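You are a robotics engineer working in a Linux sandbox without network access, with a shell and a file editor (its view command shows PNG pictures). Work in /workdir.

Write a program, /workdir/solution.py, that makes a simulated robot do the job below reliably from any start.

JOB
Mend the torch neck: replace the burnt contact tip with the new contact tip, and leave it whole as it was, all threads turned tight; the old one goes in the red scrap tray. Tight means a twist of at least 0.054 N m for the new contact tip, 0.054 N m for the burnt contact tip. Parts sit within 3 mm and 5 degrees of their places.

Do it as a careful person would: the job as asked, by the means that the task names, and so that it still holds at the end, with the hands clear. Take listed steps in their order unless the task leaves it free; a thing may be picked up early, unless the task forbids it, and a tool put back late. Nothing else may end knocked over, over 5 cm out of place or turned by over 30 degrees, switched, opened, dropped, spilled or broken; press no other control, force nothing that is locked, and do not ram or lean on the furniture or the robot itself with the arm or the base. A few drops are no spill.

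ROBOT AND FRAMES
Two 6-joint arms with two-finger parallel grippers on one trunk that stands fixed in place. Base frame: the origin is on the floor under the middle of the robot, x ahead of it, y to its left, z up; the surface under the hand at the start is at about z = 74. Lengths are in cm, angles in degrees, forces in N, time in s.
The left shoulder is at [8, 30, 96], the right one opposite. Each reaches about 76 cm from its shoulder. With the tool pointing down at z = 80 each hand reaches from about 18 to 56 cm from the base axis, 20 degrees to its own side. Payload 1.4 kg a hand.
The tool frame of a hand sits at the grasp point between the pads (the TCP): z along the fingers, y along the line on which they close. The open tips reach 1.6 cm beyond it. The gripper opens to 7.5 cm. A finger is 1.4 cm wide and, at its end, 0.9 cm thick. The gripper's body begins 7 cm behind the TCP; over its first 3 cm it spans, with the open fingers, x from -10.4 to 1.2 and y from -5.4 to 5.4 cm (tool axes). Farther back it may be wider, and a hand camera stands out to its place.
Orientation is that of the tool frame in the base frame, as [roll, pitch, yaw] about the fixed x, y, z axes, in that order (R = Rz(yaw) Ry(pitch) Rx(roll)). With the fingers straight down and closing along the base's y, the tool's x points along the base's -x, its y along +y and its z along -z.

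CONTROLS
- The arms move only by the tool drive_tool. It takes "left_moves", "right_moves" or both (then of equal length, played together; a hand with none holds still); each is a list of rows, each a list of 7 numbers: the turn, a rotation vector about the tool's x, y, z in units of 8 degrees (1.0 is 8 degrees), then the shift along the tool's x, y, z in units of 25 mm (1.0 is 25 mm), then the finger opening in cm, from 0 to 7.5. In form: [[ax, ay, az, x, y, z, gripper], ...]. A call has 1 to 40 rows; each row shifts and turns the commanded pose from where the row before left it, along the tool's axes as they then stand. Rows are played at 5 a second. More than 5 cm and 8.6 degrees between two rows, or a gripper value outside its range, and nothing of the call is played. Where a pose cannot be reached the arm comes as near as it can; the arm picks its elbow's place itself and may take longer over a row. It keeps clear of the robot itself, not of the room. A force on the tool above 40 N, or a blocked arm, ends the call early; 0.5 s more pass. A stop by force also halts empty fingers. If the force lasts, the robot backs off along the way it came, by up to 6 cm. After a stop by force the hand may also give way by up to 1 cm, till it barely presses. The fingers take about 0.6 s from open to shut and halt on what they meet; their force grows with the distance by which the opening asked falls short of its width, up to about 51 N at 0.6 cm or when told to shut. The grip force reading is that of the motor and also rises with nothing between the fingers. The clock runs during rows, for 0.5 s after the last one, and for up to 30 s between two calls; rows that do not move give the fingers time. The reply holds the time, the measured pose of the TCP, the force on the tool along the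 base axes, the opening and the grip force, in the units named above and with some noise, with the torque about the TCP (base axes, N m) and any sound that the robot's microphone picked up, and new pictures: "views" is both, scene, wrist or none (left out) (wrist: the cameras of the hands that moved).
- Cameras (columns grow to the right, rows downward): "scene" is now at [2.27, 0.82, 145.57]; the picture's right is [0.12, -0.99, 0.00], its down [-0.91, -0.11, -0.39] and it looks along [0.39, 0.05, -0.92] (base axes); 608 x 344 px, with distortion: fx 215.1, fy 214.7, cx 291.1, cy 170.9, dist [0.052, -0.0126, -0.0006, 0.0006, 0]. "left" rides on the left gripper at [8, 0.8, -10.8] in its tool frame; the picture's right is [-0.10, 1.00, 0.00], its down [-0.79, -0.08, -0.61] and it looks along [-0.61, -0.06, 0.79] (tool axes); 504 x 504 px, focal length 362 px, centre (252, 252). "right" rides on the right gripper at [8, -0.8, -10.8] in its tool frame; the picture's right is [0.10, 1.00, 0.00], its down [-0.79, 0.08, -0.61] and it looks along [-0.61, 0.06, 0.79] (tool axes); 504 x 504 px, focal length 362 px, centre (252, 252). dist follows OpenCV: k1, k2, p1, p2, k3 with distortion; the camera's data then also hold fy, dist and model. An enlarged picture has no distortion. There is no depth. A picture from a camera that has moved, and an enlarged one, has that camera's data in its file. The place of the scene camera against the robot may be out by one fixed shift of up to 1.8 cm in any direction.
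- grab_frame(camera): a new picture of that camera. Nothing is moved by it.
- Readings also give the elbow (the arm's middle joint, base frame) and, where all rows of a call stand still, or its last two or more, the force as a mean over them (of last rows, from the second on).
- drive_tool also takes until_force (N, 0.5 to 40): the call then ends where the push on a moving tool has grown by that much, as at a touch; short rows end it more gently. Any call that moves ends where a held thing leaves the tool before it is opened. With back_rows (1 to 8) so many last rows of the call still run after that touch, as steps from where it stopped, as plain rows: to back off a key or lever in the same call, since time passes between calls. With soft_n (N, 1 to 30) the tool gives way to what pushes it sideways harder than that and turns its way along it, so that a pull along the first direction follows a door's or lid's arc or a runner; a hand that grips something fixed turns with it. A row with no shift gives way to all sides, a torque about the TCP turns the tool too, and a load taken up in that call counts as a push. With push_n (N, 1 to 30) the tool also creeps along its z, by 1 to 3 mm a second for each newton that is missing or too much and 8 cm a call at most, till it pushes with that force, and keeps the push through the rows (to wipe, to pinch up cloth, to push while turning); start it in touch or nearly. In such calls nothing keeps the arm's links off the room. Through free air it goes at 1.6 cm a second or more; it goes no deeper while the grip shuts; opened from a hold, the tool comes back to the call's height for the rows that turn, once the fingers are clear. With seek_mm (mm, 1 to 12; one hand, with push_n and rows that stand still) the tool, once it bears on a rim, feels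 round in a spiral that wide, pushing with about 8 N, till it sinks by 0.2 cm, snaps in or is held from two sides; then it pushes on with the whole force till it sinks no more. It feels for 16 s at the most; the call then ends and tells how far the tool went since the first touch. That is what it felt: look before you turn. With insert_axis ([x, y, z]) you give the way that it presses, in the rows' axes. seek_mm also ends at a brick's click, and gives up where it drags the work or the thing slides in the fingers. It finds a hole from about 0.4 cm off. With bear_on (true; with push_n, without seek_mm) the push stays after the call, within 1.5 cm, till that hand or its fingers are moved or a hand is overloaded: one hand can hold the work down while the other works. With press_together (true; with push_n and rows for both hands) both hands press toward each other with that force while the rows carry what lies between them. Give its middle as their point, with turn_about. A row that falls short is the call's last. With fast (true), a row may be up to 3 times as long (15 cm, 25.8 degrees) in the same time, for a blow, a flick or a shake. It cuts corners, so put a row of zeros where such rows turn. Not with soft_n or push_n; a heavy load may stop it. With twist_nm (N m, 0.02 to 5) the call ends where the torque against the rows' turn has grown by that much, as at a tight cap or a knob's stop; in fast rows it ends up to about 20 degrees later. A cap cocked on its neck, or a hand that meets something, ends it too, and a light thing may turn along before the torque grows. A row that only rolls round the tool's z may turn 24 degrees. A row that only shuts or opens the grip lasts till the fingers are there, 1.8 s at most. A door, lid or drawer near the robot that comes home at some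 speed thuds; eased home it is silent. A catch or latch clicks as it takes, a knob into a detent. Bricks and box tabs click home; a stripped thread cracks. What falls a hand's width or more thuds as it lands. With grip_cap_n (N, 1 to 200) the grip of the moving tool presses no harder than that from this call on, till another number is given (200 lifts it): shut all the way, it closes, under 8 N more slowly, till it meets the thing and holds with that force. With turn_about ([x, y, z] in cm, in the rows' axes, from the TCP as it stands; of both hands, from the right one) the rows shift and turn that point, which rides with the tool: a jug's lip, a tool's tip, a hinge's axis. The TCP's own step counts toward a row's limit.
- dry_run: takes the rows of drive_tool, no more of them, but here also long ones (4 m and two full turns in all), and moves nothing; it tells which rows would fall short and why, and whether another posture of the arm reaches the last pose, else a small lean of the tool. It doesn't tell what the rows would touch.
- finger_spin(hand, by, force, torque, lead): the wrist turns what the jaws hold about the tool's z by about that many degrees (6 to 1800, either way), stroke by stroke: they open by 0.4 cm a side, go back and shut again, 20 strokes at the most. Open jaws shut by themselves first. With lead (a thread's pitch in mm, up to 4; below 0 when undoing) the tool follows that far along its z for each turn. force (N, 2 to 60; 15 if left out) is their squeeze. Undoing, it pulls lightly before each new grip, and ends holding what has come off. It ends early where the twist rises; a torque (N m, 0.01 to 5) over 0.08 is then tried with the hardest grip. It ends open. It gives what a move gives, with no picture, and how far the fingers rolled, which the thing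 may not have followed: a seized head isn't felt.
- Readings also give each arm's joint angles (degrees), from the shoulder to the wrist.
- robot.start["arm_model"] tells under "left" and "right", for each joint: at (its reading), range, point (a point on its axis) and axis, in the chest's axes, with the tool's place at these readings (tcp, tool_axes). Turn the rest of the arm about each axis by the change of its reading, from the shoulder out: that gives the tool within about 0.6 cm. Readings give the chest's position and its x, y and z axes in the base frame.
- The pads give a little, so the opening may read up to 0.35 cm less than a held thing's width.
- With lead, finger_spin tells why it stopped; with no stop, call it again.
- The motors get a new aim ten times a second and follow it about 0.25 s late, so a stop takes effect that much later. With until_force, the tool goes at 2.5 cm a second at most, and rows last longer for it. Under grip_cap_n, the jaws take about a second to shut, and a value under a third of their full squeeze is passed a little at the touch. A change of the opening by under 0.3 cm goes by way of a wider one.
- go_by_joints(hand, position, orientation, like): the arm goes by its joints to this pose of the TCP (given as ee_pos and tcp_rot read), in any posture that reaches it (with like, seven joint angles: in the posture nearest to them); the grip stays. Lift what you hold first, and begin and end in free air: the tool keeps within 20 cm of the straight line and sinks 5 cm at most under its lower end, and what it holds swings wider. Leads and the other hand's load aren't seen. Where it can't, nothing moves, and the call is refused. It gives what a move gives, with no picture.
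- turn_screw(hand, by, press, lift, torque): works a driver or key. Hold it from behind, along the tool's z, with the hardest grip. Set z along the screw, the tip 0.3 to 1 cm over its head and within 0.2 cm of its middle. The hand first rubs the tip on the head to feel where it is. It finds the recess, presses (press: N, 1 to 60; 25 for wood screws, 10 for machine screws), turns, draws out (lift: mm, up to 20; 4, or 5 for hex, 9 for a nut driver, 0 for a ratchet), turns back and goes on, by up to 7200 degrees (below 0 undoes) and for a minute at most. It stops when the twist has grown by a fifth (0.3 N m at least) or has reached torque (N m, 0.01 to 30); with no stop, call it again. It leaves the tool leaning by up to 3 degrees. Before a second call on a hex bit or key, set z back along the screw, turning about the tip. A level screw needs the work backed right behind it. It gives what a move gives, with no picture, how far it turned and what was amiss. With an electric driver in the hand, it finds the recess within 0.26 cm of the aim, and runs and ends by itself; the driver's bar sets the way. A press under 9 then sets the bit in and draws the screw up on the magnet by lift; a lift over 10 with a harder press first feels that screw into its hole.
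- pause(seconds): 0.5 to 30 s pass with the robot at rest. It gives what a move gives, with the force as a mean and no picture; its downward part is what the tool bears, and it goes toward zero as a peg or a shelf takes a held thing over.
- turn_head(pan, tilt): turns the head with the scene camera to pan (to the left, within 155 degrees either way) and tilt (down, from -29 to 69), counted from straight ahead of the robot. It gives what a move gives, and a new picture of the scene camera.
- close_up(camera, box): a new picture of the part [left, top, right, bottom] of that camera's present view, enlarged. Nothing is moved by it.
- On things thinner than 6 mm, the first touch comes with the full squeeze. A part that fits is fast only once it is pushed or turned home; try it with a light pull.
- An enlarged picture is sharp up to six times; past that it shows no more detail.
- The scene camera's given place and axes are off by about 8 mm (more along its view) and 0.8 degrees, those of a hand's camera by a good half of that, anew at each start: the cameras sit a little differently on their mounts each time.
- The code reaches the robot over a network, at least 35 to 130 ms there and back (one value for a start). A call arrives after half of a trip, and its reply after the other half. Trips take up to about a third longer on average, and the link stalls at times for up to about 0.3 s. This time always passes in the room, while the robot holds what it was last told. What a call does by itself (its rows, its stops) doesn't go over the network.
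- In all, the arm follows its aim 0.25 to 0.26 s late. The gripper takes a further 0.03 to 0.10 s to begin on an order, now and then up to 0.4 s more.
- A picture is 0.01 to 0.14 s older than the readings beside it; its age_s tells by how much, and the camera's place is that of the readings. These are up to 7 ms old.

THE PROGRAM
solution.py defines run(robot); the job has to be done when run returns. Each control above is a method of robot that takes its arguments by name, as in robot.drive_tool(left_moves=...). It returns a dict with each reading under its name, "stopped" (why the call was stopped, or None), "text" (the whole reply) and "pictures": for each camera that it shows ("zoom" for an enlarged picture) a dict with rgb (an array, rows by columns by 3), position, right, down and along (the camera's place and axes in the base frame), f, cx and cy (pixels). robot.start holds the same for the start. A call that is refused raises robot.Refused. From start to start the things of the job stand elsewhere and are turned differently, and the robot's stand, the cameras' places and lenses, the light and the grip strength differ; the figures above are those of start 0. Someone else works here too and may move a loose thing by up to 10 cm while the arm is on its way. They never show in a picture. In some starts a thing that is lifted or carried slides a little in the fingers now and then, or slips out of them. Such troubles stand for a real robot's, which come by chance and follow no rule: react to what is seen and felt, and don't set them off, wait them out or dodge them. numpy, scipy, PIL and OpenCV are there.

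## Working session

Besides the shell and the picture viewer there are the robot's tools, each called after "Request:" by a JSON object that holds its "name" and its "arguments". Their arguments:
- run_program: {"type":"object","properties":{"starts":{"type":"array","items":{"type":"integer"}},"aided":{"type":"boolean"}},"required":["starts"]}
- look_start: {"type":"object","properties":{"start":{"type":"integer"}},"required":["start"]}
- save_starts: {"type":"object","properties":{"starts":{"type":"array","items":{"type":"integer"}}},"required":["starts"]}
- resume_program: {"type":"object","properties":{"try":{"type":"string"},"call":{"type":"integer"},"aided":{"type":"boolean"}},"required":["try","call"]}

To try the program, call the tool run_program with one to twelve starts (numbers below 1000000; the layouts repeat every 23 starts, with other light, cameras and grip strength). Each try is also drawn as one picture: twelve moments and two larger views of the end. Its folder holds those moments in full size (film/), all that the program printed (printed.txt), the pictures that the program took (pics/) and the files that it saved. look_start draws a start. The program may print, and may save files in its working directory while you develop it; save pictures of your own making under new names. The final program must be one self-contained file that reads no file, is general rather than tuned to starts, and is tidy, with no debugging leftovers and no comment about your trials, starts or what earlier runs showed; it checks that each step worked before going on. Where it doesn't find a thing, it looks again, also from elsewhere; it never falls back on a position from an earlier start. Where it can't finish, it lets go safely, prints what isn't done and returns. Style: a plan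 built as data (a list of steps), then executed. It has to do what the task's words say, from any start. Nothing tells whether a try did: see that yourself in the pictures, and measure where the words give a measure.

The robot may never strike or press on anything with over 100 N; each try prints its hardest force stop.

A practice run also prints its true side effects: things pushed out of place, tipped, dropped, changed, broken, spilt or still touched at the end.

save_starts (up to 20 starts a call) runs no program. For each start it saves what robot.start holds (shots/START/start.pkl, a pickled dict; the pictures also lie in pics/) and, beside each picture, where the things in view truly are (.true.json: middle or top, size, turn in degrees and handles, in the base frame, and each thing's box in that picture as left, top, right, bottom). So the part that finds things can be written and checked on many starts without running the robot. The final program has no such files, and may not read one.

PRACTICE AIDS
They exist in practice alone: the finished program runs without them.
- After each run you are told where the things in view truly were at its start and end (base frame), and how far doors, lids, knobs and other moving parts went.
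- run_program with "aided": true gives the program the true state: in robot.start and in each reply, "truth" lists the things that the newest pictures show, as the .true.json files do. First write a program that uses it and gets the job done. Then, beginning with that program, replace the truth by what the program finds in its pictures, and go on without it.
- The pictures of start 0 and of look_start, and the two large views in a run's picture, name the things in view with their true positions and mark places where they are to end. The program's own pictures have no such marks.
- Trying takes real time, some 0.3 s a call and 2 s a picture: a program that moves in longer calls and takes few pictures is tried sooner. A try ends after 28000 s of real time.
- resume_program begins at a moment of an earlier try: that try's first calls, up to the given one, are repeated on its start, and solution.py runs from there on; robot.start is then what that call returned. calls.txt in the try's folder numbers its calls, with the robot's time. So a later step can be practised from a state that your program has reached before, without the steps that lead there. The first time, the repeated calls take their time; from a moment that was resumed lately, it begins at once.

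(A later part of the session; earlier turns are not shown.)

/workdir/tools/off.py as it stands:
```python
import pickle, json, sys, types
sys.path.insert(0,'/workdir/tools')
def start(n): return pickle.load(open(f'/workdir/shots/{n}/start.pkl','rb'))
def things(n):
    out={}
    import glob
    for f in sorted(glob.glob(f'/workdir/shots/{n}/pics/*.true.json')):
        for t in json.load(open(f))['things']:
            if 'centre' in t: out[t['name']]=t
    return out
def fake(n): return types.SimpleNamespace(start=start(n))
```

```bash
cd /workdir; sed -n 880,1300p solution.py
```

```text
FINGER_EDGES = [((0.54, 0.005, 1.52), (-0.06, 0.005, 1.52), 12), ((0.64, 0.295, 1.29), (0.64, 0.46, 0.44), 12),
                ((0.68, 0.12, 1.415), (0.68, 0.22, 1.415), 7), ((0.65, 0.02, 1.39), (0.65, 0.07, 1.39), 4)]
# The wrist's motors don't roll with the tool: their centre in the tool's frame, and points on them (ahead, aside, up).
WRIST_CENTRE = np.array([-4.4, 0.0, -16.6])
WRIST = np.array([(x, *(radius * heading(yaw)[:2])) for yaw in range(0, 360, 20)
                  for x, radius in ((3, 4.3), (5, 4.3), (7, 4.3), (9, 4.3), (9, 2))]
                 + [4.5 * heading(yaw)[[0, 2, 1]] + (0, y, 7.4) for yaw in range(0, 360, 30) for y in (-4, 0, 4)])
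# Views of the neck for the calibration: yaw from the arm's bearing, lean, distance, height over the nozzle's foot.
CALIBRATION_VIEWS = [(0, 20, 5, 13), (-55, 15, 3, 10.5), (-75, 45, 6, 7.5), (-25, 25, 4, 9.6), (0, 45, 6, 7.5),
                     (75, 45, 6, 7.5), (55, 15, 3, 10.5), (25, 8, 3, 10.5), (0, 15, 3, 9.6)]


@functools.lru_cache(maxsize=None)
def hand_points(opening):
    """Points on the fingers, the gripper's body and the camera, in the tool's frame."""
    points = []
    for back in (0.1, 0.8, 1.6, 2.6, 3.6, 4.6, 5.6, 6.6, 7.6):
        for x in np.linspace(-0.7 - 1.18 * back, 0.7, 2 + int(1.2 * back)):
            points += [(x, side * (opening / 2 + y), 1.6 - back) for y in (0, 0.9 + 0.18 * back) for side in (-1, 1)]
    points += itertools.product(np.linspace(-10.4, 1.2, 9), np.linspace(-5.4, 5.4, 9), (-6.5, -10))
    points += [3.5 * heading(yaw) + [-4.4, 0, z] for yaw in range(0, 360, 36) for z in range(-12, -22, -2)]
    points += itertools.product((6.9, 8.6, 10.3), (-2.5, -0.8, 0.8, 2.5), (-9.9, -11.6, -13.3))
    points += itertools.product((2.5, 4, 5.5), (-1.2, 1.2), (-11,))
    return np.array(points, float)


def upright(hold, foot, yaw):
    """The tool pose in which a held part stands upright with its foot at this point."""
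    return pose(turn(UP * math.radians(yaw)), foot) @ np.linalg.inv(hold.frame())


def lean_of(hold):
    """The tool's lean at which a held part is upright."""
    return math.degrees(math.atan2(-hold.axis[0], -hold.axis[2]))


def skew(part, yaw):
    """By how many degrees a lying part's axis is off a yaw."""
    return 0 if part.place.standing() else wrapped(2 * (yaw_of(part.place.axis) - yaw)) / 2


def grip_pose(part, yaw, lean):
    """The tool pose for gripping a part; for a lying one the yaw is drawn onto its axis."""
    lowest = 0.6 * math.cos(math.radians(lean)) + 0.7 * abs(math.sin(math.radians(lean)))
    rise = 0 if part.place.standing() else max(0, lowest + 0.08 - part.shape.radius)
    return tool_pose(part.place.at(part.grip) + rise * UP, yaw + skew(part, yaw), lean, HELD)


class Hand(Arm):
    """An arm that knows the bench: it keeps clear of things, looks at parts, and picks them up."""

    def __init__(self, robot, side, bench):
        super().__init__(robot, side)
        self.bench = bench
        self.part = self.hold = None    # the loose part in the fingers, and its pose in the tool's frame
        self.gripped_at = 0.0           # the yaw at which that part was picked up
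        self.calibrated = False
        outward = 1 if side == "left" else -1
        self.rest_q = self.solve(tool_pose([30, 40 * outward, TABLE + 24], 22 * outward, 20))

    # -- keeping clear of things

    def outline(self):
        points = hand_points(round(self.opening, 1))
        if self.part is None:
            return points
        return np.vstack([points, self.part.shape.hull(self.hold.origin, self.hold.axis)[:, ::3].reshape(-1, 3)])

    def wrist(self, tool):
        centre = apply(tool, WRIST_CENTRE)
        aside = heading(self.bearing(centre) + 90)
        ahead = unit(np.cross(tool[:3, 2], aside))
        return centre + WRIST @ [ahead, aside, np.cross(ahead, aside)]

    def clearance(self, q):
        tool = self.tool(q)
        points = np.vstack([apply(tool, self.outline()), self.wrist(tool)])
        return min(self.bench.distances(points).min(), points[:, 2].min() - TABLE)

    def room(self, tool, opening, skip=()):
        """The hand's clearance in a pose, as a share of what is wanted; little is wanted near the grip."""
        points = np.vstack([apply(tool, hand_points(round(opening, 1))), self.wrist(tool)])
        far = np.linalg.norm(points - apply(tool, HELD), axis=1)
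        gaps = np.minimum(self.bench.distances(points, skip), np.where(far > 4, points[:, 2] - TABLE, np.inf))
        return (gaps / np.minimum(0.3 + 0.12 * far, 1.5)).min()

    def raised(self, q, level):
        """A posture over this one in which all of the hand is above a level; failing that, the same posture."""
        tool = self.tool(q)
        bearing = self.bearing(tool[:3, 3])
        for tilt, out in ((0, 0), (8, 0), (0, 3), (16, 0), (-8, 3), (24, 0), (0, 7), (32, 0), (45, 0), (30, -5)):
            tilted = swung(tool, tool[:3, 3], heading(bearing - 90) * math.radians(tilt))
            lift = level - apply(tilted, self.outline())[:, 2].min()
            if tilt == 0 and lift <= 0:
                break
            found = self.solve(shifted(tilted, max(lift, 0) * UP + out * heading(bearing)), q, margin=2)
            if found is not None:
                return found
        return q

    def route(self, goal):
        """A free path to a posture, or None: up, over all things, and down; if need be, by way of the middle of the reach."""
        wanted = min(1.5, self.clearance(self.q) - 0.3, self.clearance(goal) - 0.3)
        gap = min(0.3, self.body_gap(self.q) - 0.3)
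        middles = [[]] + [[np.array([bearing, 22, 62, 75, 90, 0])] for bearing in ((self.q + goal)[0] / 2, self.q[0], goal[0])]
        for middle, level in itertools.product(middles, TABLE + np.array([8.5, 12, 15.5, 19, 23])):
            stops = [self.q, self.raised(self.q, level), *middle, self.raised(goal, level), goal]
            path = []
            for a, b in zip(stops, stops[1:]):
                path += [] if a is b else self.sweep(b, a) + [b]
            if all(self.clearance(q) > wanted and self.body_gap(q) > gap for q in path):
                return path
        return None

    def travel(self, goal):
        path = self.route(goal)
        if path is None:
            raise Trouble("the %s hand has no free way" % self.side)
        self.follow(path)

    def go(self, tool):
        goal = self.solve(tool)
        if goal is None:
            raise Trouble("a place is out of the %s arm's reach" % self.side)
        self.travel(goal)

    def resting(self):
        return np.abs(self.q - self.rest_q).max() < 5

    def rest(self):
        if not self.resting():
            self.travel(self.rest_q)

    def widest_turn(self, poses, most, opening, aside=0):
        """The widest span of yaws, up to `most` degrees, in which the hand can take all of `poses(yaw)`; or None.
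        Its middle is to be about `aside` degrees off the arm's bearing."""
        best = self.bearing(poses(0)[0][:3, 3]) + aside

        @functools.lru_cache(maxsize=None)
        def works(yaw):
            tools = poses(best + yaw)
            return all(self.room(tool, opening) > 0.6 and self.solve(tool, margin=4) is not None for tool in tools)
        for span in range(most, -1, -20):
            for middle in sorted(range(-120, 121, 10), key=abs):
                if all(works(yaw) for yaw in range(middle - span // 2, middle + span // 2 + 1, 10)):
                    return best + middle - span // 2, best + middle + span // 2
        return None

    # -- looking

    def look_from(self, point, yaw, lean):
        """Bring the hand to a point, with as little more than this lean as its reach allows; whether it could be done."""
        goals = (self.solve(tool_pose(point, yaw, lean + more)) for more in range(0, 41, 5))
        goal = next((goal for goal in goals if goal is not None and self.clearance(goal) > 1.0), None)
        path = None if goal is None else self.route(goal)
        if path is not None:
            self.follow(path)
        return path is not None

    def hidden(self, points):
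        """Which points, in the hand camera's frame, the gripper hides."""
        share = np.linspace(0.01, 0.7, 70)[:, None]
        x, y, z = np.moveaxis(apply(self.eye(), points[:, None] * (1 - share)), -1, 0)
        back, out = 1.65 - z, np.abs(y) - self.opening / 2
        finger = (back > 0) & (out > 0.04) & (out < 0.4 + 0.25 * back) & (x < 0.75) & (x > -0.7 - 1.18 * back)
        return (finger | ((z < -5.8) & (x < 1.3) & (np.abs(y) < 5.5))).any(1)

    def sight(self, shape, colour, guess, reach, doubt, frame=None):
        """Find a part within `reach` cm and about `doubt` degrees of a guess, or None. Both are in the
        room's frame, unless the camera's pose in another frame is given."""
        frame = self.camera() if frame is None else frame
        guess = guess.moved(np.linalg.inv(frame))
        origin = guess.origin
        if reach > 0.8:
            picture = self.snap()
            origin, score = match(shape, picture, colour(picture), origin, guess.axis, reach)
            if score < 0.25:
                return None
        picture = self.zoom(shape.hull(origin, guess.axis))
        origin, score = match(shape, picture, colour(picture), origin, guess.axis, 0.8)
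        found = fit(shape, picture, origin, guess.axis, doubt, self.hidden)
        return found.moved(frame) if found.quality > 0.45 and score > 0.15 else None

    def examine(self, part, around, reach):
        """Look for a part, standing or lying, within `reach` cm of a point; its pose in the room, or None."""
        for guesses in self.bench.candidates(part, self.snap())[:3]:
            if np.linalg.norm((guesses[0].at(part.shape.middle) - around)[:2]) > reach:
                continue
            lying = [guess for guess in guesses if not guess.standing()]
            turned = [guess for guess in lying if guess.axis @ lying[0].axis < 0]
            chosen = [guess for guess in guesses if guess.standing() or guess in lying[:1] + turned[:1]]
            seen = [guess.moved(np.linalg.inv(self.camera())) for guess in chosen]
            picture = self.zoom([part.shape.hull(guess.origin, guess.axis) for guess in seen], 6)
            colour, best = part.colour(picture), Sighting(around, UP, 0.45)
            for guess, start in zip(chosen, seen):
                origin = match(part.shape, picture, colour, start.origin, start.axis, 1.0)[0]
                found = fit(part.shape, picture, origin, start.axis, 2 if guess.standing() else 6, self.hidden)
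                found = found.moved(self.camera())
                middle = found.at(part.shape.middle)
                rise, along = (middle - guess.at(part.shape.middle))[2], middle - self.camera()[:3, 3]
                if not -0.9 < rise < 1.7:    # a part that merges with its shadow seems nearer than it is
                    middle = middle - along * rise / along[2]
                    found = Sighting(middle - part.shape.middle * guess.axis, guess.axis, min(found.quality, CLEAR_VIEW))
                if found.quality > best.quality and abs(rise) < 3.5:
                    best = found
                if best.quality > 0.72:
                    break
            if best.quality > 0.45:
                return best
        return None

    def check_hold(self):
        """See how the held part sits in the fingers now; whether it could be made out."""
        shape, middle = self.part.shape, self.hold.at(self.part.grip)
        for reach, swing in ((0.8, 0), (2.5, 0), (2.5, 20), (2.5, -20), (2.5, 40), (2.5, -40)):
            self.feel()
            guess = self.hold.moved(swung(np.eye(4), middle, [0, math.radians(swing), 0]))
            found = self.sight(shape, self.part.colour, guess, reach, 10, self.eye())
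            if found is not None and abs(found.at(self.part.grip)[1]) < 0.4:
                self.hold = found
                return True
        return False

    def feel(self):
        """Make sure that the held part is still between the pads."""
        if self.opening < 0.5:
            name, self.part = self.part.name, None
            raise Trouble("the %s slipped out of the fingers" % name)

    # -- calibration

    def watch_fingertips(self, evidence):
        """Each fingertip of the open hand in the tool's frame, and the ray along which the hand camera sees it.
        The evidence adds up from view to view, since only what lies behind the fingers changes."""
        fingertips = []
        for side in (-1, 1):
            in_tool = pose(np.diag([1, side, 1]), [0, side * 3.75, 0])
            finger = np.linalg.inv(self.mount) @ in_tool
            picture = self.zoom(apply(finger, FINGERTIP), most=4.5)
            down, right = np.gradient(cv2.GaussianBlur(picture["rgb"].astype(np.float32), (0, 0), 1.1), axis=(0, 1))
            size = len(down)
            for a, b, count in FINGER_EDGES:
                points = pixel(picture, apply(finger, np.linspace(a, b, count))) - pixel(picture, apply(finger, FINGERTIP))
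                x, y = unit(points[-1] - points[0]).tolist()
                edge = np.linalg.norm(down * x - right * y, axis=2) - np.linalg.norm(right * x + down * y, axis=2)
                edge = np.pad(np.log1p(np.maximum(edge, 0) / 2), size)
                for column, row in np.rint(points).astype(int) + size:
                    evidence[side] += edge[row:row + size, column:column + size]
            at = np.unravel_index(np.argmax(evidence[side]), (size, size))
            fingertips.append((apply(in_tool, FINGERTIP), ray(picture, at[::-1])))
        return fingertips

    def fit_errors(self, views, fingertips, shape):
        """Fit the arm's errors to its views of the upright neck and of its own fingertips.
        Returns by how many times their usual error each view and the worse fingertip miss."""
        def misses(errors):
            eye, out = self.eye(errors), []
            for q, slack, seen in views:
                found = seen.moved(self.tool(q, slack, errors) @ eye)
                out.append((found.at(shape.middle) - self.bench.neck - shape.middle * UP) / 0.08)
                out.append(np.degrees(found.axis[:2]) / (0.3 if shape is NOZZLE else 1.0))
            for end, direction in fingertips:
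                end = apply(np.linalg.inv(eye), end)
                out.append((end[:2] - direction[:2] * end[2]) / 0.015)
            return np.concatenate(out + [errors / ERROR_SIZE])
        result = least_squares(misses, np.zeros(len(ERROR_SIZE)), loss="soft_l1", f_scale=2.0, max_nfev=40)
        self.errors, left = result.x, np.abs(result.fun[:-len(ERROR_SIZE)])
        return left[:-4].reshape(-1, 5).max(1), left[-4:].max()

    def calibrate(self):
        """Look at the neck from all sides, to learn where the hand and its camera truly are."""
        neck = self.bench.neck
        shape, colour = (NOZZLE, copper) if self.bench.on_neck(self.bench.nozzle) else (HOLDER, brass)
        views, misses, finger_miss, evidence = [], np.zeros(0), 0, {-1: 0, 1: 0}
        self.errors = np.zeros(len(ERROR_SIZE))
        self.fingers(7.5)
        fingertips = self.watch_fingertips(evidence)
        for offset, lean, distance, height in CALIBRATION_VIEWS:
            yaw = self.bearing(neck) + offset
            if not self.look_from(neck + UP * (height if views else max(height, 13)) - distance * heading(yaw), yaw, lean):
                continue
            if len(views) < 4 or finger_miss > 4:
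                fingertips = self.watch_fingertips(evidence)
            seen = self.sight(shape, colour, Sighting(neck, UP), 2.5 if views else 7, 8)
            if seen is not None:
                views.append((self.q, self.slack, seen.moved(np.linalg.inv(self.camera()))))
                misses, finger_miss = self.fit_errors(views, fingertips, shape)
        if (misses < 3).sum() < 4 or finger_miss > 8:
            raise Trouble("the %s hand's views of the neck and of its fingers don't agree" % self.side)
        self.calibrated = True

    # -- gripping

    def grips(self, part, skip):
        """The ways (cost, yaw, lean) in which the hand could grip a part and touch nothing but the parts in `skip`."""
        place, opening = part.place, 2 * part.shape.radius + 2.2
        bearing = self.bearing(part.middle())
        if place.standing():
            choices = itertools.product(bearing + np.arange(-105, 106, 15), (15, 22, 30, 38, 45, 52))
        else:
            choices = itertools.product(yaw_of(place.axis) + np.array([0, 180]), (-28, -15, 0, 15, 30, 40, 50))
        for yaw, lean in choices:
            tool = grip_pose(part, yaw, lean)
            room = min(self.room(backed(tool, back), opening, skip) for back in (0, 2, 4, 6, HOVER))
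            for back in (0, HOVER):
                line = np.linspace(part.middle(), apply(backed(tool, back), self.eye()[:3, 3]), 20)[2:]
                room = min(room, 0.6 + self.bench.distances(line, skip).min() / 2)
            held_at = lean if part is self.bench.burnt else lean_of(place.moved(np.linalg.inv(tool)))
            if room > 0.4:
                cost = abs(held_at - 15) / 25 + (held_at < -30) + (wrapped(yaw - bearing) / 70) ** 2
                cost += 2 * sum(hand is self and abs(wrapped(yaw - y)) < 20 and abs(lean - l) < 10 for hand, y, l in part.tried)
                yield cost + 6 * max(0, 1.3 - room) ** 2, yaw, lean

    def pinches(self, part):
        """The ways (cost, tool pose, opening) in which the hand could get any hold on a part, coming straight down.
        The fingers may close on a lying part at an angle, which turns it."""
        shape, place, bearing = part.shape, part.place, self.bearing(part.middle())
        floor = place.origin[2] if place.standing() else part.middle()[2] - shape.radius
        shares = [0.5] if place.standing() else [0.5, 0.3, 0.7, 0.13, 0.85]
        for share, yaw in itertools.product(shares, bearing + np.arange(-120, 121, 10)):
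            point, off = place.at(share * shape.length), math.radians(abs(skew(part, yaw)))
            if off > math.radians(52):
                continue
            opening = min(7.5, (2 * shape.radius + 1.8 * math.sin(off)) / math.cos(off) + 1.5)
            for lean, roll in itertools.product((-28, -15, 0, 15, 28, 40), (0, -12, 12)):
                tool = swung(tool_pose(point, yaw, lean, HELD), point, heading(yaw) * math.radians(roll))
                rise = max(0, floor + 0.15 - apply(tool, hand_points(round(opening, 1))[:8])[:, 2].min())
                tool = shifted(tool, rise * UP)
                room = self.room(tool, opening) if rise < 0.55 else 0
                if room > 0.45 and self.room(shifted(tool, 2 * UP), opening) > 0.45:
                    cost = 2 * off ** 2 + 3 * abs(share - 0.5) + abs(roll) / 20 + rise
                    yield cost + 8 * max(0, 1.1 - room) ** 2, tool, opening

    def can_slide(self, part, tool, opening, shift):
        """Whether the hand can come down to a pose, slide a part by a shift, and draw back."""
        tools = [shifted(tool, share * shift) for share in (1, 0.75, 0.5, 0.25)]
        tools += [backed(tools[0], 5), shifted(tool, 5 * UP)]
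        return all(self.room(t, opening, [part]) > 0.45 for t in tools) and all(self.solve(t) is not None for t in tools[::2])

    def lifted(self, part, tool):
        """Where the hand takes a part that it has gripped."""
        return shifted(tool, 8.5 * UP) if self.bench.on_neck(part) else shifted(backed(tool, 5), 2 * UP)

    def close_in(self, part, yaw, lean):
        """From the hover, bring the fingers round a part, watching it all the way, and shut them."""
        def look():
            found = self.sight(part.shape, part.colour, part.place, 0.8, 2 if part.place.standing() else 6)
            if found is None:
                raise Trouble("the %s is not where it was" % part.name)
            part.place = found
            return grip_pose(part, yaw, lean)
        tolerance = (0.2, 0.1, 0.2, 2.5, 6) if part.place.standing() else (0.25, 0.15, 0.1, 2.5, 4)
        self.anchor()
        self.slide(backed(grip_pose(part, yaw, lean), 3.5), 0.8)
        self.slide(look(), 0.5)
        for _ in range(3):
            target = look()
            if np.abs(self.miss(target, HELD, tolerance)[0]).max() < 1.3:
                break
            self.settle(target, HELD, tolerance, 4)
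        hold = part.place.moved(np.linalg.inv(self.tool()))
        self.fingers(2 * part.shape.radius + 0.7, 2, grip_cap_n=200)
        self.fingers(0)
        self.check_grip(part)
        hold.origin[1] -= hold.at(part.grip)[1]
        self.part, self.hold, self.gripped_at = part, hold, self.yaw()

    def check_grip(self, part):
        if abs(self.opening - 2 * part.shape.radius) > 0.5:
            raise Trouble("the fingers did not close on the %s" % part.name)

    def pull(self, height, enough, gently=False):
        """Pull upward with growing force, by aiming up to `height` cm higher; whether the hand rose `enough`.
        A gentle pull ends as soon as the hand's lag and the force together show that it is held."""
        start, q = self.tool(), self.q
        aims = self.led(self.line(shifted(start, (height - 0.01) * UP), 0.2))
        for last in range(3, len(aims) + 1, 3):
            self.send(aims[last - 3:last] + [aims[last - 1]])
            aimed, rose = 0.2 * last, (self.tool() - start)[2, 3]
            if rose > enough:
                return True
            if gently and aimed - rose - 0.05 * self.force[2] > 0.5 + 0.4 * aimed:
                break
        self.send([q])
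        return False

    def comes_free(self):
        """Whether what the fingers hold follows a light pull."""
        return self.pull(1.8, 0.65, gently=True)

    def let_go(self, back=5.0):
        """Open the fingers a little and draw them back from what they held."""
        self.anchor()
        self.fingers(min(7.5, self.opening + 2.2) if self.grip < 1 else self.grip)
        self.part = None
        self.slide(backed(self.tool(), back), 0.8)

    def laid(self, point, yaw, lean):
        """The tool pose in which the held part just touches down, with its middle over a point."""
        tool = tool_pose(point, yaw, lean)
        middle, lowest = apply(tool, self.hold.at(self.part.shape.middle)), apply(tool, self.outline())[:, 2].min()
        return shifted(tool, point - [middle[0], middle[1], lowest])

    def ways_down(self, point, leans, rise, aside=0):
        """The yaws and leans for putting the held part down at a point from `rise` cm over it, the best first.
        The yaw is to be about `aside` degrees off the arm's bearing."""
        choices = itertools.product(range(-90, 91, 15), leans)
        for offset, lean in sorted(choices, key=lambda choice: abs(abs(choice[0]) - aside) + 2 * abs(choice[1] - leans[0])):
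            yaw = self.bearing(point) + offset
            tool = self.laid(point, yaw, lean)
            tools = [tool, shifted(tool, 5 * UP), shifted(tool, rise * UP), backed(tool, 5), backed(tool, rise)]
            if all(self.room(t, self.opening + 2) > 0.9 and self.solve(t) is not None for t in tools):
                yield yaw, lean


# ---------------------------------------------------------------- the job

STROKE = 120            # degrees by which one stroke turns a tip
MOST_STROKES = 30
SCREW_GRIP = 4.4        # the height at which the fingers turn a tip
STROKE_RISE = 0.04      # how far a tip travels in one stroke
```

```bash
cd /workdir; sed -n 1300,1660p solution.py
```

```text
STROKE_RISE = 0.04      # how far a tip travels in one stroke
CLUTCH_GRIP = 40        # N: the pads slip on a tip well above the twist that is asked, and spare the thread
TIGHT_TWIST = 0.054     # N m
PECKS = (0, 0, -0.12, 0.12, -0.24, 0.24, 0, -0.36, 0.36, -0.18, 0.18, 0)    # shifts along the camera's ray, for a search
ATTEMPTS = 10


class Job:
    """The steps of the job, and what has been done of it."""

    def __init__(self, robot):
        self.robot, self.bench = robot, Bench()
        self.hands = [Hand(robot, side, self.bench) for side in ("left", "right")]
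        self.hand = self.box = self.picture = self.dark_at_first = None
        self.cramped = None    # a part that can't be seen or gripped where it is
        self.serving = {}      # which holds are known to serve at the neck, with the bench as it is now
        self.offers = 0        # how often the held part has been brought to the neck
        self.pans = itertools.cycle([0, 25, -25])
        self.thread = 0        # degrees that it took to undo the burnt tip
        self.scrapped = self.tight = self.closed = False

    # -- looking over the bench

    def overview(self):
        """A picture of the bench from the head, with both hands out of its way."""
        for hand in self.hands:
            hand.rest()
        picture = self.robot.close_up(camera="scene", box=self.box)["pictures"]["zoom"]
        self.picture = dict(picture, camera=camera_pose(picture), cast=colour_cast(picture["rgb"]))
        return self.picture

    def look_round(self):
        bench = self.bench
        view = self.robot.turn_head(pan=next(self.pans), tilt=58)["pictures"]["scene"]
        corners = [(x, y, TABLE) for x in (18, 76) for y in (-42, 42)]
        corners = np.clip(pixel(view, apply(np.linalg.inv(camera_pose(view)), corners)), 0, view["rgb"].shape[1::-1])
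        self.box = np.r_[corners.min(0), corners.max(0)].astype(int).tolist()
        picture = self.overview()
        if not bench.find_neck(picture):
            raise Trouble("the torch neck is not to be seen")
        if not bench.find_tray(picture):
            raise Trouble("the scrap tray is not to be seen")
        self.dark_at_first = cv2.dilate(sooty(picture), np.ones((3, 3), np.uint8))
        bench.nozzle.place, bench.burnt.place = Sighting(bench.neck, UP), Sighting(bench.neck + SEAT_HEIGHT * UP, UP)
        self.survey(picture)
        others = [bench.tray[:3, 3]] + ([bench.new.middle()] if bench.new.place else [])
        self.hand = min(self.hands, key=lambda hand: max(hand.reach(bench.neck) + 12, *map(hand.reach, others)))

    def survey(self, picture=None):
        """Bring what is known of the loose things up to date."""
        bench, picture = self.bench, picture or self.overview()
        bench.find_leaflet(picture)
        bench.find_tray(picture)
        self.serving = {}
        for part in bench.parts:
            if bench.on_neck(part) or (part is bench.burnt and self.scrapped) or (self.hand and self.hand.part is part):
                continue
            colour = part.colour(picture) * (1 - self.dark_at_first if part is bench.burnt else 1)
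            part.likely = [guesses[0] for guesses in bench.candidates(part, picture, colour)[:3]]
            if part.likely and part.likely[0].quality > 0.65:
                part.place = part.likely[0]

    def search(self, part):
        """Look for a part with the hand camera: wherever the head sees something like it, then all round the neck."""
        hand, neck = self.hand, self.bench.neck
        across = heading(hand.bearing(neck) + 90)
        points = [place.at(part.shape.middle) for place in dict.fromkeys(part.likely + [part.place]) if place is not None]
        looks = [(point, 0) for point in points] + list(itertools.product(points[:1], (-75, 75)))
        looks += [(neck + aside * across, offset) for offset, aside in
                  ((-70, 0), (70, 0), (0, 0), (0, 15), (0, -15), (-70, -14), (70, 14))]
        best = None
        for point, offset in looks:
            yaw = hand.bearing(point) + offset
            if not any(hand.look_from(point + rise * UP - 9 * heading(yaw), yaw, 0) for rise in (9, 14, 19)):
                continue
            found = hand.examine(part, neck, 40)
            if found is not None and (best is None or found.quality > best.quality):
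                best = found
                if best.quality > CLEAR_VIEW:
                    break
        part.place = best
        if best is None:
            self.cramped = part
            raise Trouble("the %s is not to be seen" % part.name)

    def look_at_neck(self):
        """See whether a part that has been lost sits on the neck."""
        bench, hand = self.bench, self.hand
        lost = [part for part in bench.parts if part.place is None and part is not hand.part]
        lost = [part for part in lost if not (part is bench.burnt and self.scrapped)]
        if not lost or hand.part is not None or not hand.calibrated:
            return
        yaw = hand.bearing(bench.neck)
        if not hand.look_from(bench.neck + 11 * UP - 4 * heading(yaw), yaw, 15):
            return
        hand.fingers(7.5)
        for part in lost:
            place = Sighting(bench.neck + UP * (0 if part is bench.nozzle else SEAT_HEIGHT), UP)
            found = hand.sight(part.shape, part.colour, place, 1.2, 4)
            if found is not None and np.linalg.norm(found.origin - place.origin) < 1.2:
                part.place = place

    # -- fetching and putting down

    def use(self, hand):
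        if hand is not self.hand:
            self.hand.rest()
            self.hand = hand
        if not hand.calibrated:
            hand.calibrate()

    def yaws_at_neck(self, hand, part, hold):
        """The span of yaws in which the hand can fit a part that it holds so, or None. A tip needs room for a stroke;
        the nozzle goes back turned as it was, unless that is far off the arm's bearing."""
        if lean_of(hold) < -30:    # the part would hide the holder from the camera
            return None
        neck, opening = self.bench.neck, 2 * part.shape.radius
        if part is self.bench.nozzle:
            aside = wrapped(hand.gripped_at - part.turned - hand.bearing(upright(hold, neck, 0)[:3, 3]))
            heights, span, aside = (0, 8), 0, aside if abs(aside) < 50 else 0
        else:
            heights, span, aside = (SEAT_HEIGHT + 0.4, 6), STROKE, 0
        yaws = hand.widest_turn(lambda yaw: [upright(hold, neck + h * UP, yaw) for h in heights], span, opening, aside)
        return yaws if yaws and yaws[1] - yaws[0] >= span / 3 else None

    def serves(self, hand, part, hold):
        """Whether the hand could take a part, held so, to where it has to go."""
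        if part is self.bench.burnt:
            reaches = [other.reach(self.bench.tray[:3, 3]) for other in self.hands]
            return hand.reach(self.bench.tray[:3, 3]) <= max(50, min(reaches))
        if self.bench.on_neck(part):
            return True
        key = hand, part, round(lean_of(hold) / 3)
        if key not in self.serving:
            self.serving[key] = self.yaws_at_neck(hand, part, hold) is not None
        return self.serving[key]

    def grips(self, part, skip):
        """The grips (hand, yaw, lean) within reach that touch only the parts in `skip`, the best first,
        each with whether it serves."""
        grips = [(cost + (hand is not self.hand) * (1 if hand.calibrated else 2.5), hand, yaw, lean)
                 for hand in self.hands for cost, yaw, lean in hand.grips(part, skip)]
        for _, hand, yaw, lean in sorted(grips, key=lambda grip: grip[0]):
            tool = grip_pose(part, yaw, lean)
            if all(hand.solve(t, margin=4) is not None for t in (tool, backed(tool, HOVER), hand.lifted(part, tool))):
                yield (hand, yaw, lean), self.serves(hand, part, part.place.moved(np.linalg.inv(tool)))

    def choose_grip(self, part):
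        """The hand, yaw and lean with which a part is best picked up, or None. If need be, a finger may brush a loose tip."""
        for skip in ([part], [part, self.bench.burnt, self.bench.new]):
            fallback = None
            for grip, serves in self.grips(part, skip):
                if serves:
                    return grip
                fallback = fallback or grip
            if fallback is not None:
                return fallback
        return None

    def handy(self, part, place):
        """Whether there would be a grip that serves if the held part came to rest at a place, or a little askew of it."""
        def works(degrees):
            part.place = place.moved(swung(np.eye(4), place.at(part.shape.middle), UP * math.radians(degrees)))
            found = any(serves for _, serves in self.grips(part, [part]))
            part.place = None
            return found
        return works(0) if place.standing() else works(-10) and works(10)

    def hover_at(self, part):
        """Bring open fingers before a part, following it if it is not where it was. Returns the grip that is meant."""
        bench, seen = self.bench, self.bench.on_neck(part)
        for _ in range(5):
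            if not seen:
                self.survey()
                if part.place is None or part.doubted:
                    self.search(part)
            if part is bench.burnt and bench.in_tray(part.middle()):
                raise Trouble("the burnt tip is in the scrap tray already")
            part.doubted, guess, grip = True, part.place, self.choose_grip(part)
            if not bench.on_neck(part) and (grip is None or len(part.tried) > 2):
                self.cramped = part
            if grip is None or self.cramped is part:
                raise Trouble("there is no way to grip the %s where it is" % part.name)
            hand, yaw, lean = grip
            self.use(hand)
            part.tried.append(grip)
            hand.fingers(2 * part.shape.radius + 2.2, grip_cap_n=200)
            hand.go(backed(grip_pose(part, yaw, lean), HOVER))
            if bench.on_neck(part):
                part.place = hand.sight(part.shape, part.colour, guess, 2.5, 3)
                if part.place is None:
                    raise Trouble("the %s is not to be seen on the neck" % part.name)
            else:
                part.place = hand.examine(part, part.middle(), 12)
            seen = part.place is not None
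            if seen and np.linalg.norm(part.place.origin - guess.origin) < 1.5 and angle(part.place.axis, guess.axis) < 15:
                return grip
            part.tried.pop()
        raise Trouble("the %s is not where it seems to be" % part.name)

    def fetch(self, part):
        """Have a part in the fingers, wherever it is now."""
        if self.hand.part is part:
            return
        if self.hand.part is not None:
            self.put_down()
        hand, yaw, lean = self.hover_at(part)
        hand.close_in(part, yaw, lean)
        tool = hand.tool()
        target = hand.lifted(part, tool)
        if self.bench.on_neck(part) and not hand.pull(4.8, 1.2):
            raise Trouble("the %s does not come off" % part.name)
        part.place = None
        hand.slide(shifted(tool, UP * max(2.0, (hand.tool() - tool)[2, 3] + 0.5)), 0.5)
        hand.slide(target, 0.6)
        hand.feel()
        part.doubted, part.tried = False, []

    def choose_drag(self, part):
        """The hand, tool pose, opening and shift with which a part is best slid into the open, or None."""
        bench = self.bench
        middle, bare = part.middle(), bench.bare(self.picture)

        def gaps(shift):
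            return bench.distances(np.linspace(middle, middle + shift, 11), [part])

        def cost(shift):
            point = middle + shift
            free = min(bare[tuple(cell_of(point))] + 2, gaps(shift)[-1] + 1, 0.7 * np.linalg.norm((point - bench.neck)[:2]), 7)
            return 0.1 * np.linalg.norm(shift) + 0.2 * max(abs(self.hand.reach(point) - 37) - 7, 0) - free
        shifts = [far * heading(yaw) for far in (4, 7, 10, 13) for yaw in range(0, 360, 20)]
        shifts = [shift for shift in shifts if (np.diff(np.minimum(gaps(shift), part.shape.length / 2 + 1)) > -0.1).all()]
        shifts.sort(key=cost)
        pinches = [(price + (hand is not self.hand), hand, tool, opening)
                   for hand in self.hands for price, tool, opening in hand.pinches(part)]
        ways = ((hand, tool, opening, shift) for _, hand, tool, opening in sorted(pinches, key=lambda pinch: pinch[0])
                if all(hand.solve(shifted(tool, rise * UP)) is not None for rise in (0, HOVER))
                for shift in shifts[:15] if hand.can_slide(part, tool, opening, shift))
        return next(ways, None)

    def drag(self, part):
        """Get any hold on a part and slide it into the open; whether there was a way to."""
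        self.search(part)
        way = self.choose_drag(part)
        if way is None:
            return False
        hand, tool, opening, shift = way
        self.use(hand)
        hand.fingers(opening, grip_cap_n=15)
        hand.go(shifted(tool, HOVER * UP))
        hand.anchor()
        hand.slide(shifted(tool, 0.5 * UP), 0.5)
        hand.settle(tool, HELD, (0.25, 0.2, 0.12, 2.5, 4), 4)
        hand.fingers(0, 8)
        if hand.opening < 0.5:
            raise Trouble("the fingers did not close on the %s" % part.name)
        hand.slide(shifted(tool, shift + 0.15 * UP), 0.4)
        part.place = part.place.moved(shifted(np.eye(4), shift))
        hand.let_go()
        return True

    def put_down(self, avoid=()):
        """Stand or lay the held part on a bare piece of the bench, out of the way of what is still to be done
        and so that it can be gripped anew. A part that can't be stood up is best laid across the arm's bearing."""
        bench, hand, part = self.bench, self.hand, self.hand.part
        lean, aside = lean_of(hand.hold), 0
        if not -29 < lean < 54:
            lean, aside = lean - math.copysign(90, lean), 80
        needed = [np.full(3, np.inf), *avoid]
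        if bench.new.place is not None and not bench.on_neck(bench.new):
            grip = self.choose_grip(bench.new)
            tools = [backed(grip_pose(bench.new, *grip[1:]), back) for back in (0, HOVER)] if grip else []
            needed += [point for tool in tools for point in apply(tool, hand_points(3.4)) if point[2] < TABLE + 9]
        needed, bare = np.array(needed), bench.bare(self.picture)

        def cost(point):
            away = np.linalg.norm((needed - point)[:, :2], axis=1).min()
            free = min(bare[tuple(cell_of(point))], bench.distances(point[None] + UP)[0], 6.5)
            stretch = max(abs(hand.reach(point) - 37) - 7, 0)
            return 0.3 * np.linalg.norm((point - bench.neck)[:2]) + 0.2 * stretch - free - min(away, 5)
        floor = bench.neck - NECK_HEIGHT * UP
        points = [floor + far * heading(yaw) for far in range(6, 23, 2) for yaw in range(0, 360, 12)]
        points = [point for point in sorted(points, key=cost)[:60] if bare[tuple(cell_of(point))] > 3]
        ways = ((point, *way) for point in points for way in hand.ways_down(point, [lean], HOVER + 2, aside))
        first = next(ways, None)
        if first is None:
            raise Trouble("there is no room on the bench for the %s" % part.name)
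        ways = itertools.islice(itertools.chain([first], ways), 150)
        point, yaw, lean = next((way for way in ways if self.handy(part, hand.hold.moved(hand.laid(*way)))), first)
        hand.go(shifted(hand.laid(point, yaw, lean), 4 * UP))
        hand.feel()
        if part is not bench.burnt and hand.check_hold():
            lean += wrapped(4 * (lean_of(hand.hold) - lean)) / 4
        target = hand.laid(point, yaw, lean)
        hand.anchor()
        hand.slide(shifted(target, UP), 0.7)
        hand.slide(shifted(target, -0.7 * UP), 0.25)
        hand.feel()
        part.place = hand.hold.moved(hand.tool())
        part.turned += hand.yaw() - hand.gripped_at
        hand.let_go()

    # -- turning a tip

    def reach_for_tip(self, way):
        """Bring the open fingers round the tip on the neck. Returns the pose at which a stroke begins, and its turn."""
        hand, neck = self.hand, self.bench.neck
        best = None
        for lean in (15, 22, 30, 38):
            yaws = hand.widest_turn(lambda yaw: [tool_pose(neck + h * UP, yaw, lean, HELD) for h in (SCREW_GRIP, 9)], STROKE, 3.0)
            if yaws and (best is None or yaws[1] - yaws[0] > best[2] - best[1] + 1):
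                best = lean, *yaws
            if best and best[2] - best[1] > STROKE - 1:
                break
        if best is None or best[2] - best[1] < STROKE / 3:
            raise Trouble("the %s hand can't turn round the neck" % hand.side)
        lean, low, high = best
        start = tool_pose(neck + SCREW_GRIP * UP, low if way > 0 else high, lean, HELD)
        hand.fingers(3.2)
        hand.go(shifted(start, 4.5 * UP))
        hand.anchor()
        if hand.sight(HOLDER, brass, Sighting(neck, UP), 0.8, 2) is None:
            raise Trouble("the tip's holder is not to be seen")
        hand.slide(start, 0.6)
        return start, way * (high - low)

    def stroke(self, part, start, degrees, grip):
        """Grip the tip on the neck and turn it once. Returns the twist that the hand feels at the end."""
        hand = self.hand
        if hand.settle(start, HELD, (0.15, 0.2, 0.2, 1.5, 6)) > 3:
            raise Trouble("the fingers can't be brought round the %s" % part.name)
        hand.fingers(0, 4 if grip > 100 else 7, grip_cap_n=grip)
        if hand.opening < 0.5:
            part.place = None
        hand.check_grip(part)
        start = shifted(start, UP * (apply(hand.tool(), HELD) - apply(start, HELD)))
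        path = hand.arc(start, self.bench.neck, degrees, STROKE_RISE * degrees / STROKE)
        aims = hand.led(path)
        hand.send(aims + aims[-1:] * 2)
        twist = -math.copysign(1, degrees) * hand.moment[2]
        hand.send(path[-1:])
        return twist

    def stroke_back(self, start, degrees):
        hand, neck = self.hand, self.bench.neck
        hand.fingers(3.0, 3)
        hand.follow(hand.arc(swung(start, neck, UP * math.radians(degrees)), neck, -degrees))

    def height_on_neck(self, part, expected):
        """How high the foot of a part on the neck is, measured against the neck itself; None if it is not there."""
        hand, neck = self.hand, self.bench.neck
        found = hand.sight(part.shape, part.colour, Sighting(neck + expected * UP, UP), 0.8, 2)
        if found is None:
            return None
        eye, middle = hand.camera()[:3, 3], found.at(part.shape.middle)
        holder = None if part is self.bench.nozzle else hand.sight(HOLDER, brass, Sighting(neck, UP), 0.8, 2)
        base = neck + HOLDER.middle * UP if holder is None else holder.at(HOLDER.middle)
        far = np.linalg.norm((neck - eye)[:2])
        levels = [eye[2] + (p - eye)[2] * far / np.linalg.norm((p - eye)[:2]) for p in (middle, base)]
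        height = levels[0] - part.shape.middle - levels[1] + HOLDER.middle
        return height if np.linalg.norm((middle - base)[:2]) < 0.7 else None
```

```bash
cd /workdir; sed -n 1660,1970p solution.py
```

```text
        return height if np.linalg.norm((middle - base)[:2]) < 0.7 else None

    # -- fitting a part to the neck

    def mouth(self):
        """Where the hand camera sees the middle of the holder's top; if that is out of view, a tip in it tells."""
        neck, marks = self.bench.neck, [(HOLDER, brass, 0)] + [(TIP, copper, SEAT_HEIGHT)] * self.tight
        for shape, colour, height in marks:
            found = self.hand.sight(shape, colour, Sighting(neck + height * UP, UP), 0.8, 1.5)
            if found is not None and np.linalg.norm(found.origin - neck - height * UP) < 1.2:
                return found.at(shape.middle) + (MOUTH_HEIGHT - height - shape.middle) * UP
        raise Trouble("the tip's holder is not to be seen")

    def line_up(self, yaw, height):
        """Hold the part upright with its foot at a height over the holder's top. Returns the middle of that top."""
        hand, tolerance = self.hand, (0.2, 0.2, 0.3, 2, 8)
        for _ in range(3):
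            if not hand.check_hold():
                raise Trouble("the %s can't be made out in the fingers" % hand.part.name)
            mouth = self.mouth()
            target = upright(hand.hold, mouth + height * UP, yaw)
            miss = np.abs(hand.miss(target, hand.hold.origin, tolerance)[0]).max()
            if miss > 2.5:
                hand.slide(target, 0.4)
            if hand.settle(target, hand.hold.origin, tolerance) < 1.3 and miss < 2.5:
                break
        return mouth

    def peck(self, aim, yaw, depth):
        """Lower the held part onto a point, aiming `depth` below it. Returns the tool's pose before that."""
        hand, foot = self.hand, self.hand.hold.origin
        way, step = hand.shoulder_way(foot)
        over = hand.tool(hand.trace([upright(hand.hold, aim, yaw)])[0] + 0.6 * step)
        hand.settle(over, foot, (0.06, 0.06, 0.25, 1.2, 8), 8, way)
        over = hand.tool()
        hand.bob(foot, aim[2] - depth)
        hand.feel()
        return over

    def feel_in(self, yaw, depth, sunk, aside):
        """Peck at the holder's top till the held part's foot goes `sunk` deeper than it does on the rim; a first
        peck `aside` gauges that rim. Returns the point at which the foot went in."""
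        hand = self.hand
        mouth = self.line_up(yaw, 0.8)
        aim, rests = mouth + aside * heading(yaw + 90), []
        for shift in PECKS:
            over = self.peck(aim, yaw, depth)
            level = apply(hand.tool(), hand.hold.origin)[2]
            rim = np.median([apply(tool, hand.hold.origin)[2] for tool in rests] or [mouth[2] - 0.25])
            if level < rim - sunk and (rests or not aside):
                return aim
            rests.append(hand.tool())
            hand.check_hold()
            # A picture tells little along the camera's ray; that the foot rests on the rim makes up for it.
            foot = apply(hand.tool(), hand.hold.origin)
            off, along = foot - self.mouth(), unit(foot - hand.camera()[:3, 3])
            off -= along * off[2] * along[2] / (along[2] ** 2 + 0.07)
            start = apply(over, hand.hold.origin)
            aim = start + hand.shoulder_way(hand.hold.origin)[0] * (mouth - start)[2]
            aim[:2] += shift * unit(along[:2]) - off[:2]
            hand.bob(hand.hold.origin, foot[2] + 0.75)
        raise Trouble("the %s does not go over the holder's top" % hand.part.name)

    def bring_to_neck(self, part, height):
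        """Fetch a part and hold it over the neck. Returns the span of yaws that is open to the hand."""
        self.offers = self.offers + 1 if self.hand.part is part else 1
        self.fetch(part)
        hand = self.hand
        yaws = self.yaws_at_neck(hand, part, hand.hold) if hand.check_hold() and self.offers <= 3 else None
        if yaws is None:
            self.put_down()
            raise Trouble("the %s has to be gripped anew" % part.name)
        hand.go(upright(hand.hold, self.bench.neck + height * UP, yaws[1]))
        hand.anchor()
        return yaws

    # -- the steps

    def calibrate(self):
        self.hand.calibrate()

    def take_nozzle_off(self):
        self.fetch(self.bench.nozzle)
        self.hand.check_hold()
        self.put_down()

    def make_room(self):
        """Drag the cramped part into the open; failing that, move the nozzle, which may hide or block it."""
        part, nozzle = self.cramped, self.bench.nozzle
        self.cramped, part.tried = None, []
        if part.place is not None and self.drag(part):
            return
        if part is not nozzle and nozzle.place is not None and not self.bench.on_neck(nozzle):
            before = nozzle.middle()
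            if part.place is None or np.linalg.norm(part.middle() - before) < 12:
                self.fetch(nozzle)
                self.hand.check_hold()
                self.put_down([before] + ([] if part.place is None else [part.middle()]))

    def unscrew(self):
        hand, burnt = self.hand, self.bench.burnt
        start, degrees = self.reach_for_tip(1)
        for _ in range(MOST_STROKES):
            self.stroke(burnt, start, degrees, 200)
            self.thread += degrees
            tool = hand.tool()
            if hand.comes_free():
                hold = Sighting(self.bench.neck + (MOUTH_HEIGHT - 0.3) * UP, UP).moved(np.linalg.inv(tool))
                hand.part, hand.hold, burnt.place = burnt, hold, None
                hand.slide(shifted(tool, 3.5 * UP), 0.5)
                return hand.feel()
            self.stroke_back(start, degrees)
        raise Trouble("the burnt tip does not come loose")

    def scrap(self):
        bench, burnt = self.bench, self.bench.burnt
        if self.hand.part is not burnt:
            self.scrapped = burnt.place is not None and bench.in_tray(burnt.middle())
            if self.scrapped:
                return
            self.fetch(burnt)
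        hand = self.hand
        for _ in range(2):
            tray, target = bench.tray, self.way_into_tray()
            if np.abs(hand.miss(shifted(target, HOVER * UP), HELD, (1.2, 1.2, 1.2, 5, 10))[0]).max() > 1:
                hand.go(shifted(target, HOVER * UP))
                self.look_at_tray()
        hand.anchor()
        for height in (4, 0):
            if np.linalg.norm((bench.tray - tray)[:3, 3]) > 1.5:
                raise Trouble("the scrap tray has moved")
            hand.slide(shifted(target, height * UP), 0.6)
            self.look_at_tray()
        if not bench.in_tray(apply(hand.tool(), hand.hold.at(burnt.shape.middle)), margin=1.5):
            raise Trouble("the scrap tray has moved")
        hand.let_go(HOVER)
        picture = hand.snap()
        bench.find_tray(picture)
        self.scrapped = any(bench.in_tray(guesses[0].at(burnt.shape.middle)) for guesses in bench.candidates(burnt, picture))
        if not self.scrapped:
            self.survey()
            self.scrapped = burnt.place is None or bench.in_tray(burnt.middle())

    def way_into_tray(self):
        """The tool pose in which the held part is let go, as near the middle of the tray's floor as can be."""
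        hand = self.hand
        for across, height, along in itertools.product((0, -1.3, 1.3), (0.3, 1.5), (0, -2.5, 2.5)):
            point = apply(self.bench.tray, [along, across, TRAY_FLOOR + height])
            way = next(hand.ways_down(point, [15, -8, 0, 8, 22, 30, 38, 45, 52], HOVER), None)
            if way is not None:
                return hand.laid(point, *way)
        self.put_down()
        raise Trouble("the scrap tray is out of the %s hand's reach" % hand.side)

    def look_at_tray(self):
        self.hand.feel()
        if not self.bench.find_tray(self.hand.snap()):
            picture = self.robot.close_up(camera="scene", box=self.box)["pictures"]["zoom"]
            if not self.bench.find_tray(dict(picture, camera=camera_pose(picture), cast=self.picture["cast"])):
                raise Trouble("the scrap tray is not to be seen")

    def start_tip(self):
        new = self.bench.new
        low, high = self.bring_to_neck(new, 5.5)
        hand = self.hand
        for _ in range(3):
            self.feel_in(high, depth=0.7, sunk=0.14, aside=0.45)
            hand.anchor()
            hand.follow(hand.arc(shifted(hand.tool(), -0.35 * UP), self.bench.neck, low - high, -STROKE_RISE))
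            hand.feel()
            if not hand.comes_free():
                break
            hand.slide(shifted(hand.tool(), 1.5 * UP), 0.4)
            hand.feel()
            hand.go(upright(hand.hold, self.bench.neck + 5 * UP, high))
        else:
            raise Trouble("the new tip does not take the thread")
        new.place = Sighting(self.bench.neck + SEAT_HEIGHT * UP, UP)
        hand.let_go(4)
        if self.height_on_neck(new, MOUTH_HEIGHT - 0.4) is None:
            new.place = None
            raise Trouble("the new tip did not stay in the holder")

    def tighten(self):
        """Turn till the tip sits on its shoulder and the pads slip on it against more than the twist that is asked."""
        hand, new = self.hand, self.bench.new
        start, degrees = self.reach_for_tip(-1)
        twists = []
        for count in range(1, MOST_STROKES):
            twists.append(self.stroke(new, start, degrees, CLUTCH_GRIP))
            self.stroke_back(start, degrees)
            if count * abs(degrees) > self.thread and count > 2 and min(twists[-2:]) > TIGHT_TWIST + 0.04:
                height = self.height_on_neck(new, SEAT_HEIGHT)
                if height is not None and height < SEAT_HEIGHT + 0.2:
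                    self.tight = True
                    return hand.let_go()
        raise Trouble("the new tip does not come tight")

    def fit_nozzle(self):
        bench, nozzle = self.bench, self.bench.nozzle
        yaw = self.bring_to_neck(nozzle, 8)[1]
        hand = self.hand
        hand.slide(upright(hand.hold, self.line_up(yaw, 4.1) + 0.9 * UP, yaw), 0.4)
        neck = self.feel_in(yaw, depth=1.4, sunk=0.5, aside=0) - MOUTH_HEIGHT * UP
        aims = hand.led(hand.line(upright(hand.hold, neck, yaw), 0.25))
        aims += [aims[-1] + force * hand.per_newton(hand.hold.origin) for force in range(2, 33, 2)]
        snapped = False
        for first in range(0, len(aims), 2):
            hand.send(aims[first:first + 2])
            height = (apply(hand.tool(), hand.hold.origin) - neck)[2]
            if snapped or hand.force[2] > 32:
                break
            snapped = "snap" in hand.reply["text"] and height < 0.6
        hand.anchor()
        tool = hand.tool()
        if hand.comes_free():
            hand.slide(shifted(tool, (8 - height) * UP), 0.5)
            raise Trouble("the nozzle does not snap on")
        nozzle.place = Sighting(bench.neck, UP)
        hand.let_go(HOVER)
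        height = self.height_on_neck(nozzle, 0)
        if height is None or height > (0.25 if snapped else 0.12):
            raise Trouble("the nozzle is not home")
        self.closed = True

    def withdraw(self):
        for hand in self.hands:
            hand.rest()

    # -- after trouble

    def recover(self):
        """Get the hand clear, keeping only a part that is loose in it, and look at the bench anew."""
        hand = self.hand
        if hand is None:
            return
        hand.read(self.robot.pause(seconds=1.0))
        hand.anchor()
        part = hand.part
        if part is not None and hand.opening > 0.5:
            part.place = hand.hold.moved(hand.tool())
            if not self.bench.on_neck(part) or hand.comes_free():
                level = self.bench.neck[2] + 8 if self.bench.on_neck(part) else TABLE + 5
                lift = max(0, level - part.place.origin[2])
                part.place = None
                return hand.slide(shifted(hand.tool(), lift * UP), 0.5)
        elif part is not None:
            part.place = hand.part = None
        if hand.grip < 1 or hand.clearance(hand.q) < 2:
            hand.let_go(4)
        self.look_at_neck()
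        self.survey()


Step = collections.namedtuple("Step", "name act done")
PLAN = [
    Step("find the torch neck and the scrap tray", Job.look_round, lambda job: job.hand is not None),
    Step("calibrate the hand on the neck", Job.calibrate, lambda job: job.hand.calibrated),
    Step("take the nozzle off", Job.take_nozzle_off,
         lambda job: job.tight or not (job.bench.on_neck(job.bench.nozzle) or job.hand.part is job.bench.nozzle)),
    Step("make room to grip a cramped part", Job.make_room, lambda job: job.cramped is None),
    Step("unscrew the burnt tip", Job.unscrew, lambda job: not job.bench.on_neck(job.bench.burnt)),
    Step("put the burnt tip in the scrap tray", Job.scrap, lambda job: job.scrapped),
    Step("start the new tip in its thread", Job.start_tip, lambda job: job.bench.on_neck(job.bench.new)),
    Step("screw the new tip tight", Job.tighten, lambda job: job.tight),
    Step("push the nozzle back on", Job.fit_nozzle, lambda job: job.closed),
    Step("draw the hands clear", Job.withdraw, lambda job: all(hand.resting() for hand in job.hands)),
]
# What is left to do when a step of the plan can't be finished.
RETREAT = [
    Step("put down what the hand holds", Job.put_down, lambda job: job.hand is None or job.hand.part is None),
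    PLAN[-1],
]


def attempt(job, act):
    """Whether an action went through; whatever stops it, the hand must not be left where it is."""
    try:
        act(job)
    except Exception as trouble:
        print("Trouble:", trouble)
        return False
    return True


def carry_out(job, plan):
    """Keep taking the first step that is not done. Returns whether all of them got done."""
    tries = collections.Counter()
    while True:
        step = next((step for step in plan if not step.done(job)), None)
        if step is None:
            return True
        tries[step] += 1
        if tries[step] > ATTEMPTS:
            return False
        if not attempt(job, step.act):
            attempt(job, Job.recover)


def run(robot):
    job = Job(robot)
    if carry_out(job, PLAN):
        print("Done: the new tip is tight, the nozzle is on, and the burnt tip is in the scrap tray.")
    else:
        carry_out(job, RETREAT)
        print("Not done:", "; ".join(step.name for step in PLAN if job.hand is None or not step.done(job)))
```

```bash
cd /workdir; grep -nE "note\(|log\(|traceback|open\(|HOOK|truth" solution.py; python3 -m pyflakes solution.py 2>&1 | head; cd tmp; timeout 500 python3 smoke.py 2>&1 | tail -15; cd ..; md5sum solution.py; cp solution.py bak/final_c8.py; cat tools/ends.py
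```

```text
865:        slope = np.hypot(*np.gradient(np.log(grey + 10)))
python3.13: No module named pyflakes
undefined set()
attrs {'astype', 'tolist', 'T'}
unused ['run'] []
ok
65f17e739227c96b3d83b4498861ccb3  solution.py
import sys,glob,cv2,numpy as np,os,re
sys.path.insert(0,'/workdir/tools')
out=[]
for d in sorted(glob.glob(f'/workdir/runs/{sys.argv[1]}_start*'),key=lambda d:int(d.split('start')[-1])):
    im=cv2.imread(sorted(glob.glob(d+'/film/*.png'))[-1])
    c=cv2.resize(im[140:290,200:440],None,fx=1.5,fy=1.5,interpolation=cv2.INTER_CUBIC)
    cv2.putText(c,d.split('_')[-1],(3,14),0,0.5,(0,255,255),1);out.append(c)
    if os.path.exists(d+'/log.txt'):
        t=open(d+'/log.txt').read();k=t.rfind('screw the new tip tight')
        print(d.split('/')[-1],'twists',[round(float(x),2) for x in re.findall(r'stroke twist=(\S+)',t[k:])],'heights',[(a[:3],round(float(b),2)) for a,b in re.findall(r'height name=(.*?) height=(\S+)',t[k:])])
while len(out)%4: out.append(np.zeros_like(out[0]))
cv2.imwrite('/workdir/tmp/m.png',np.vstack([np.hstack(out[i:i+4]) for i in range(0,len(out),4)]))
```

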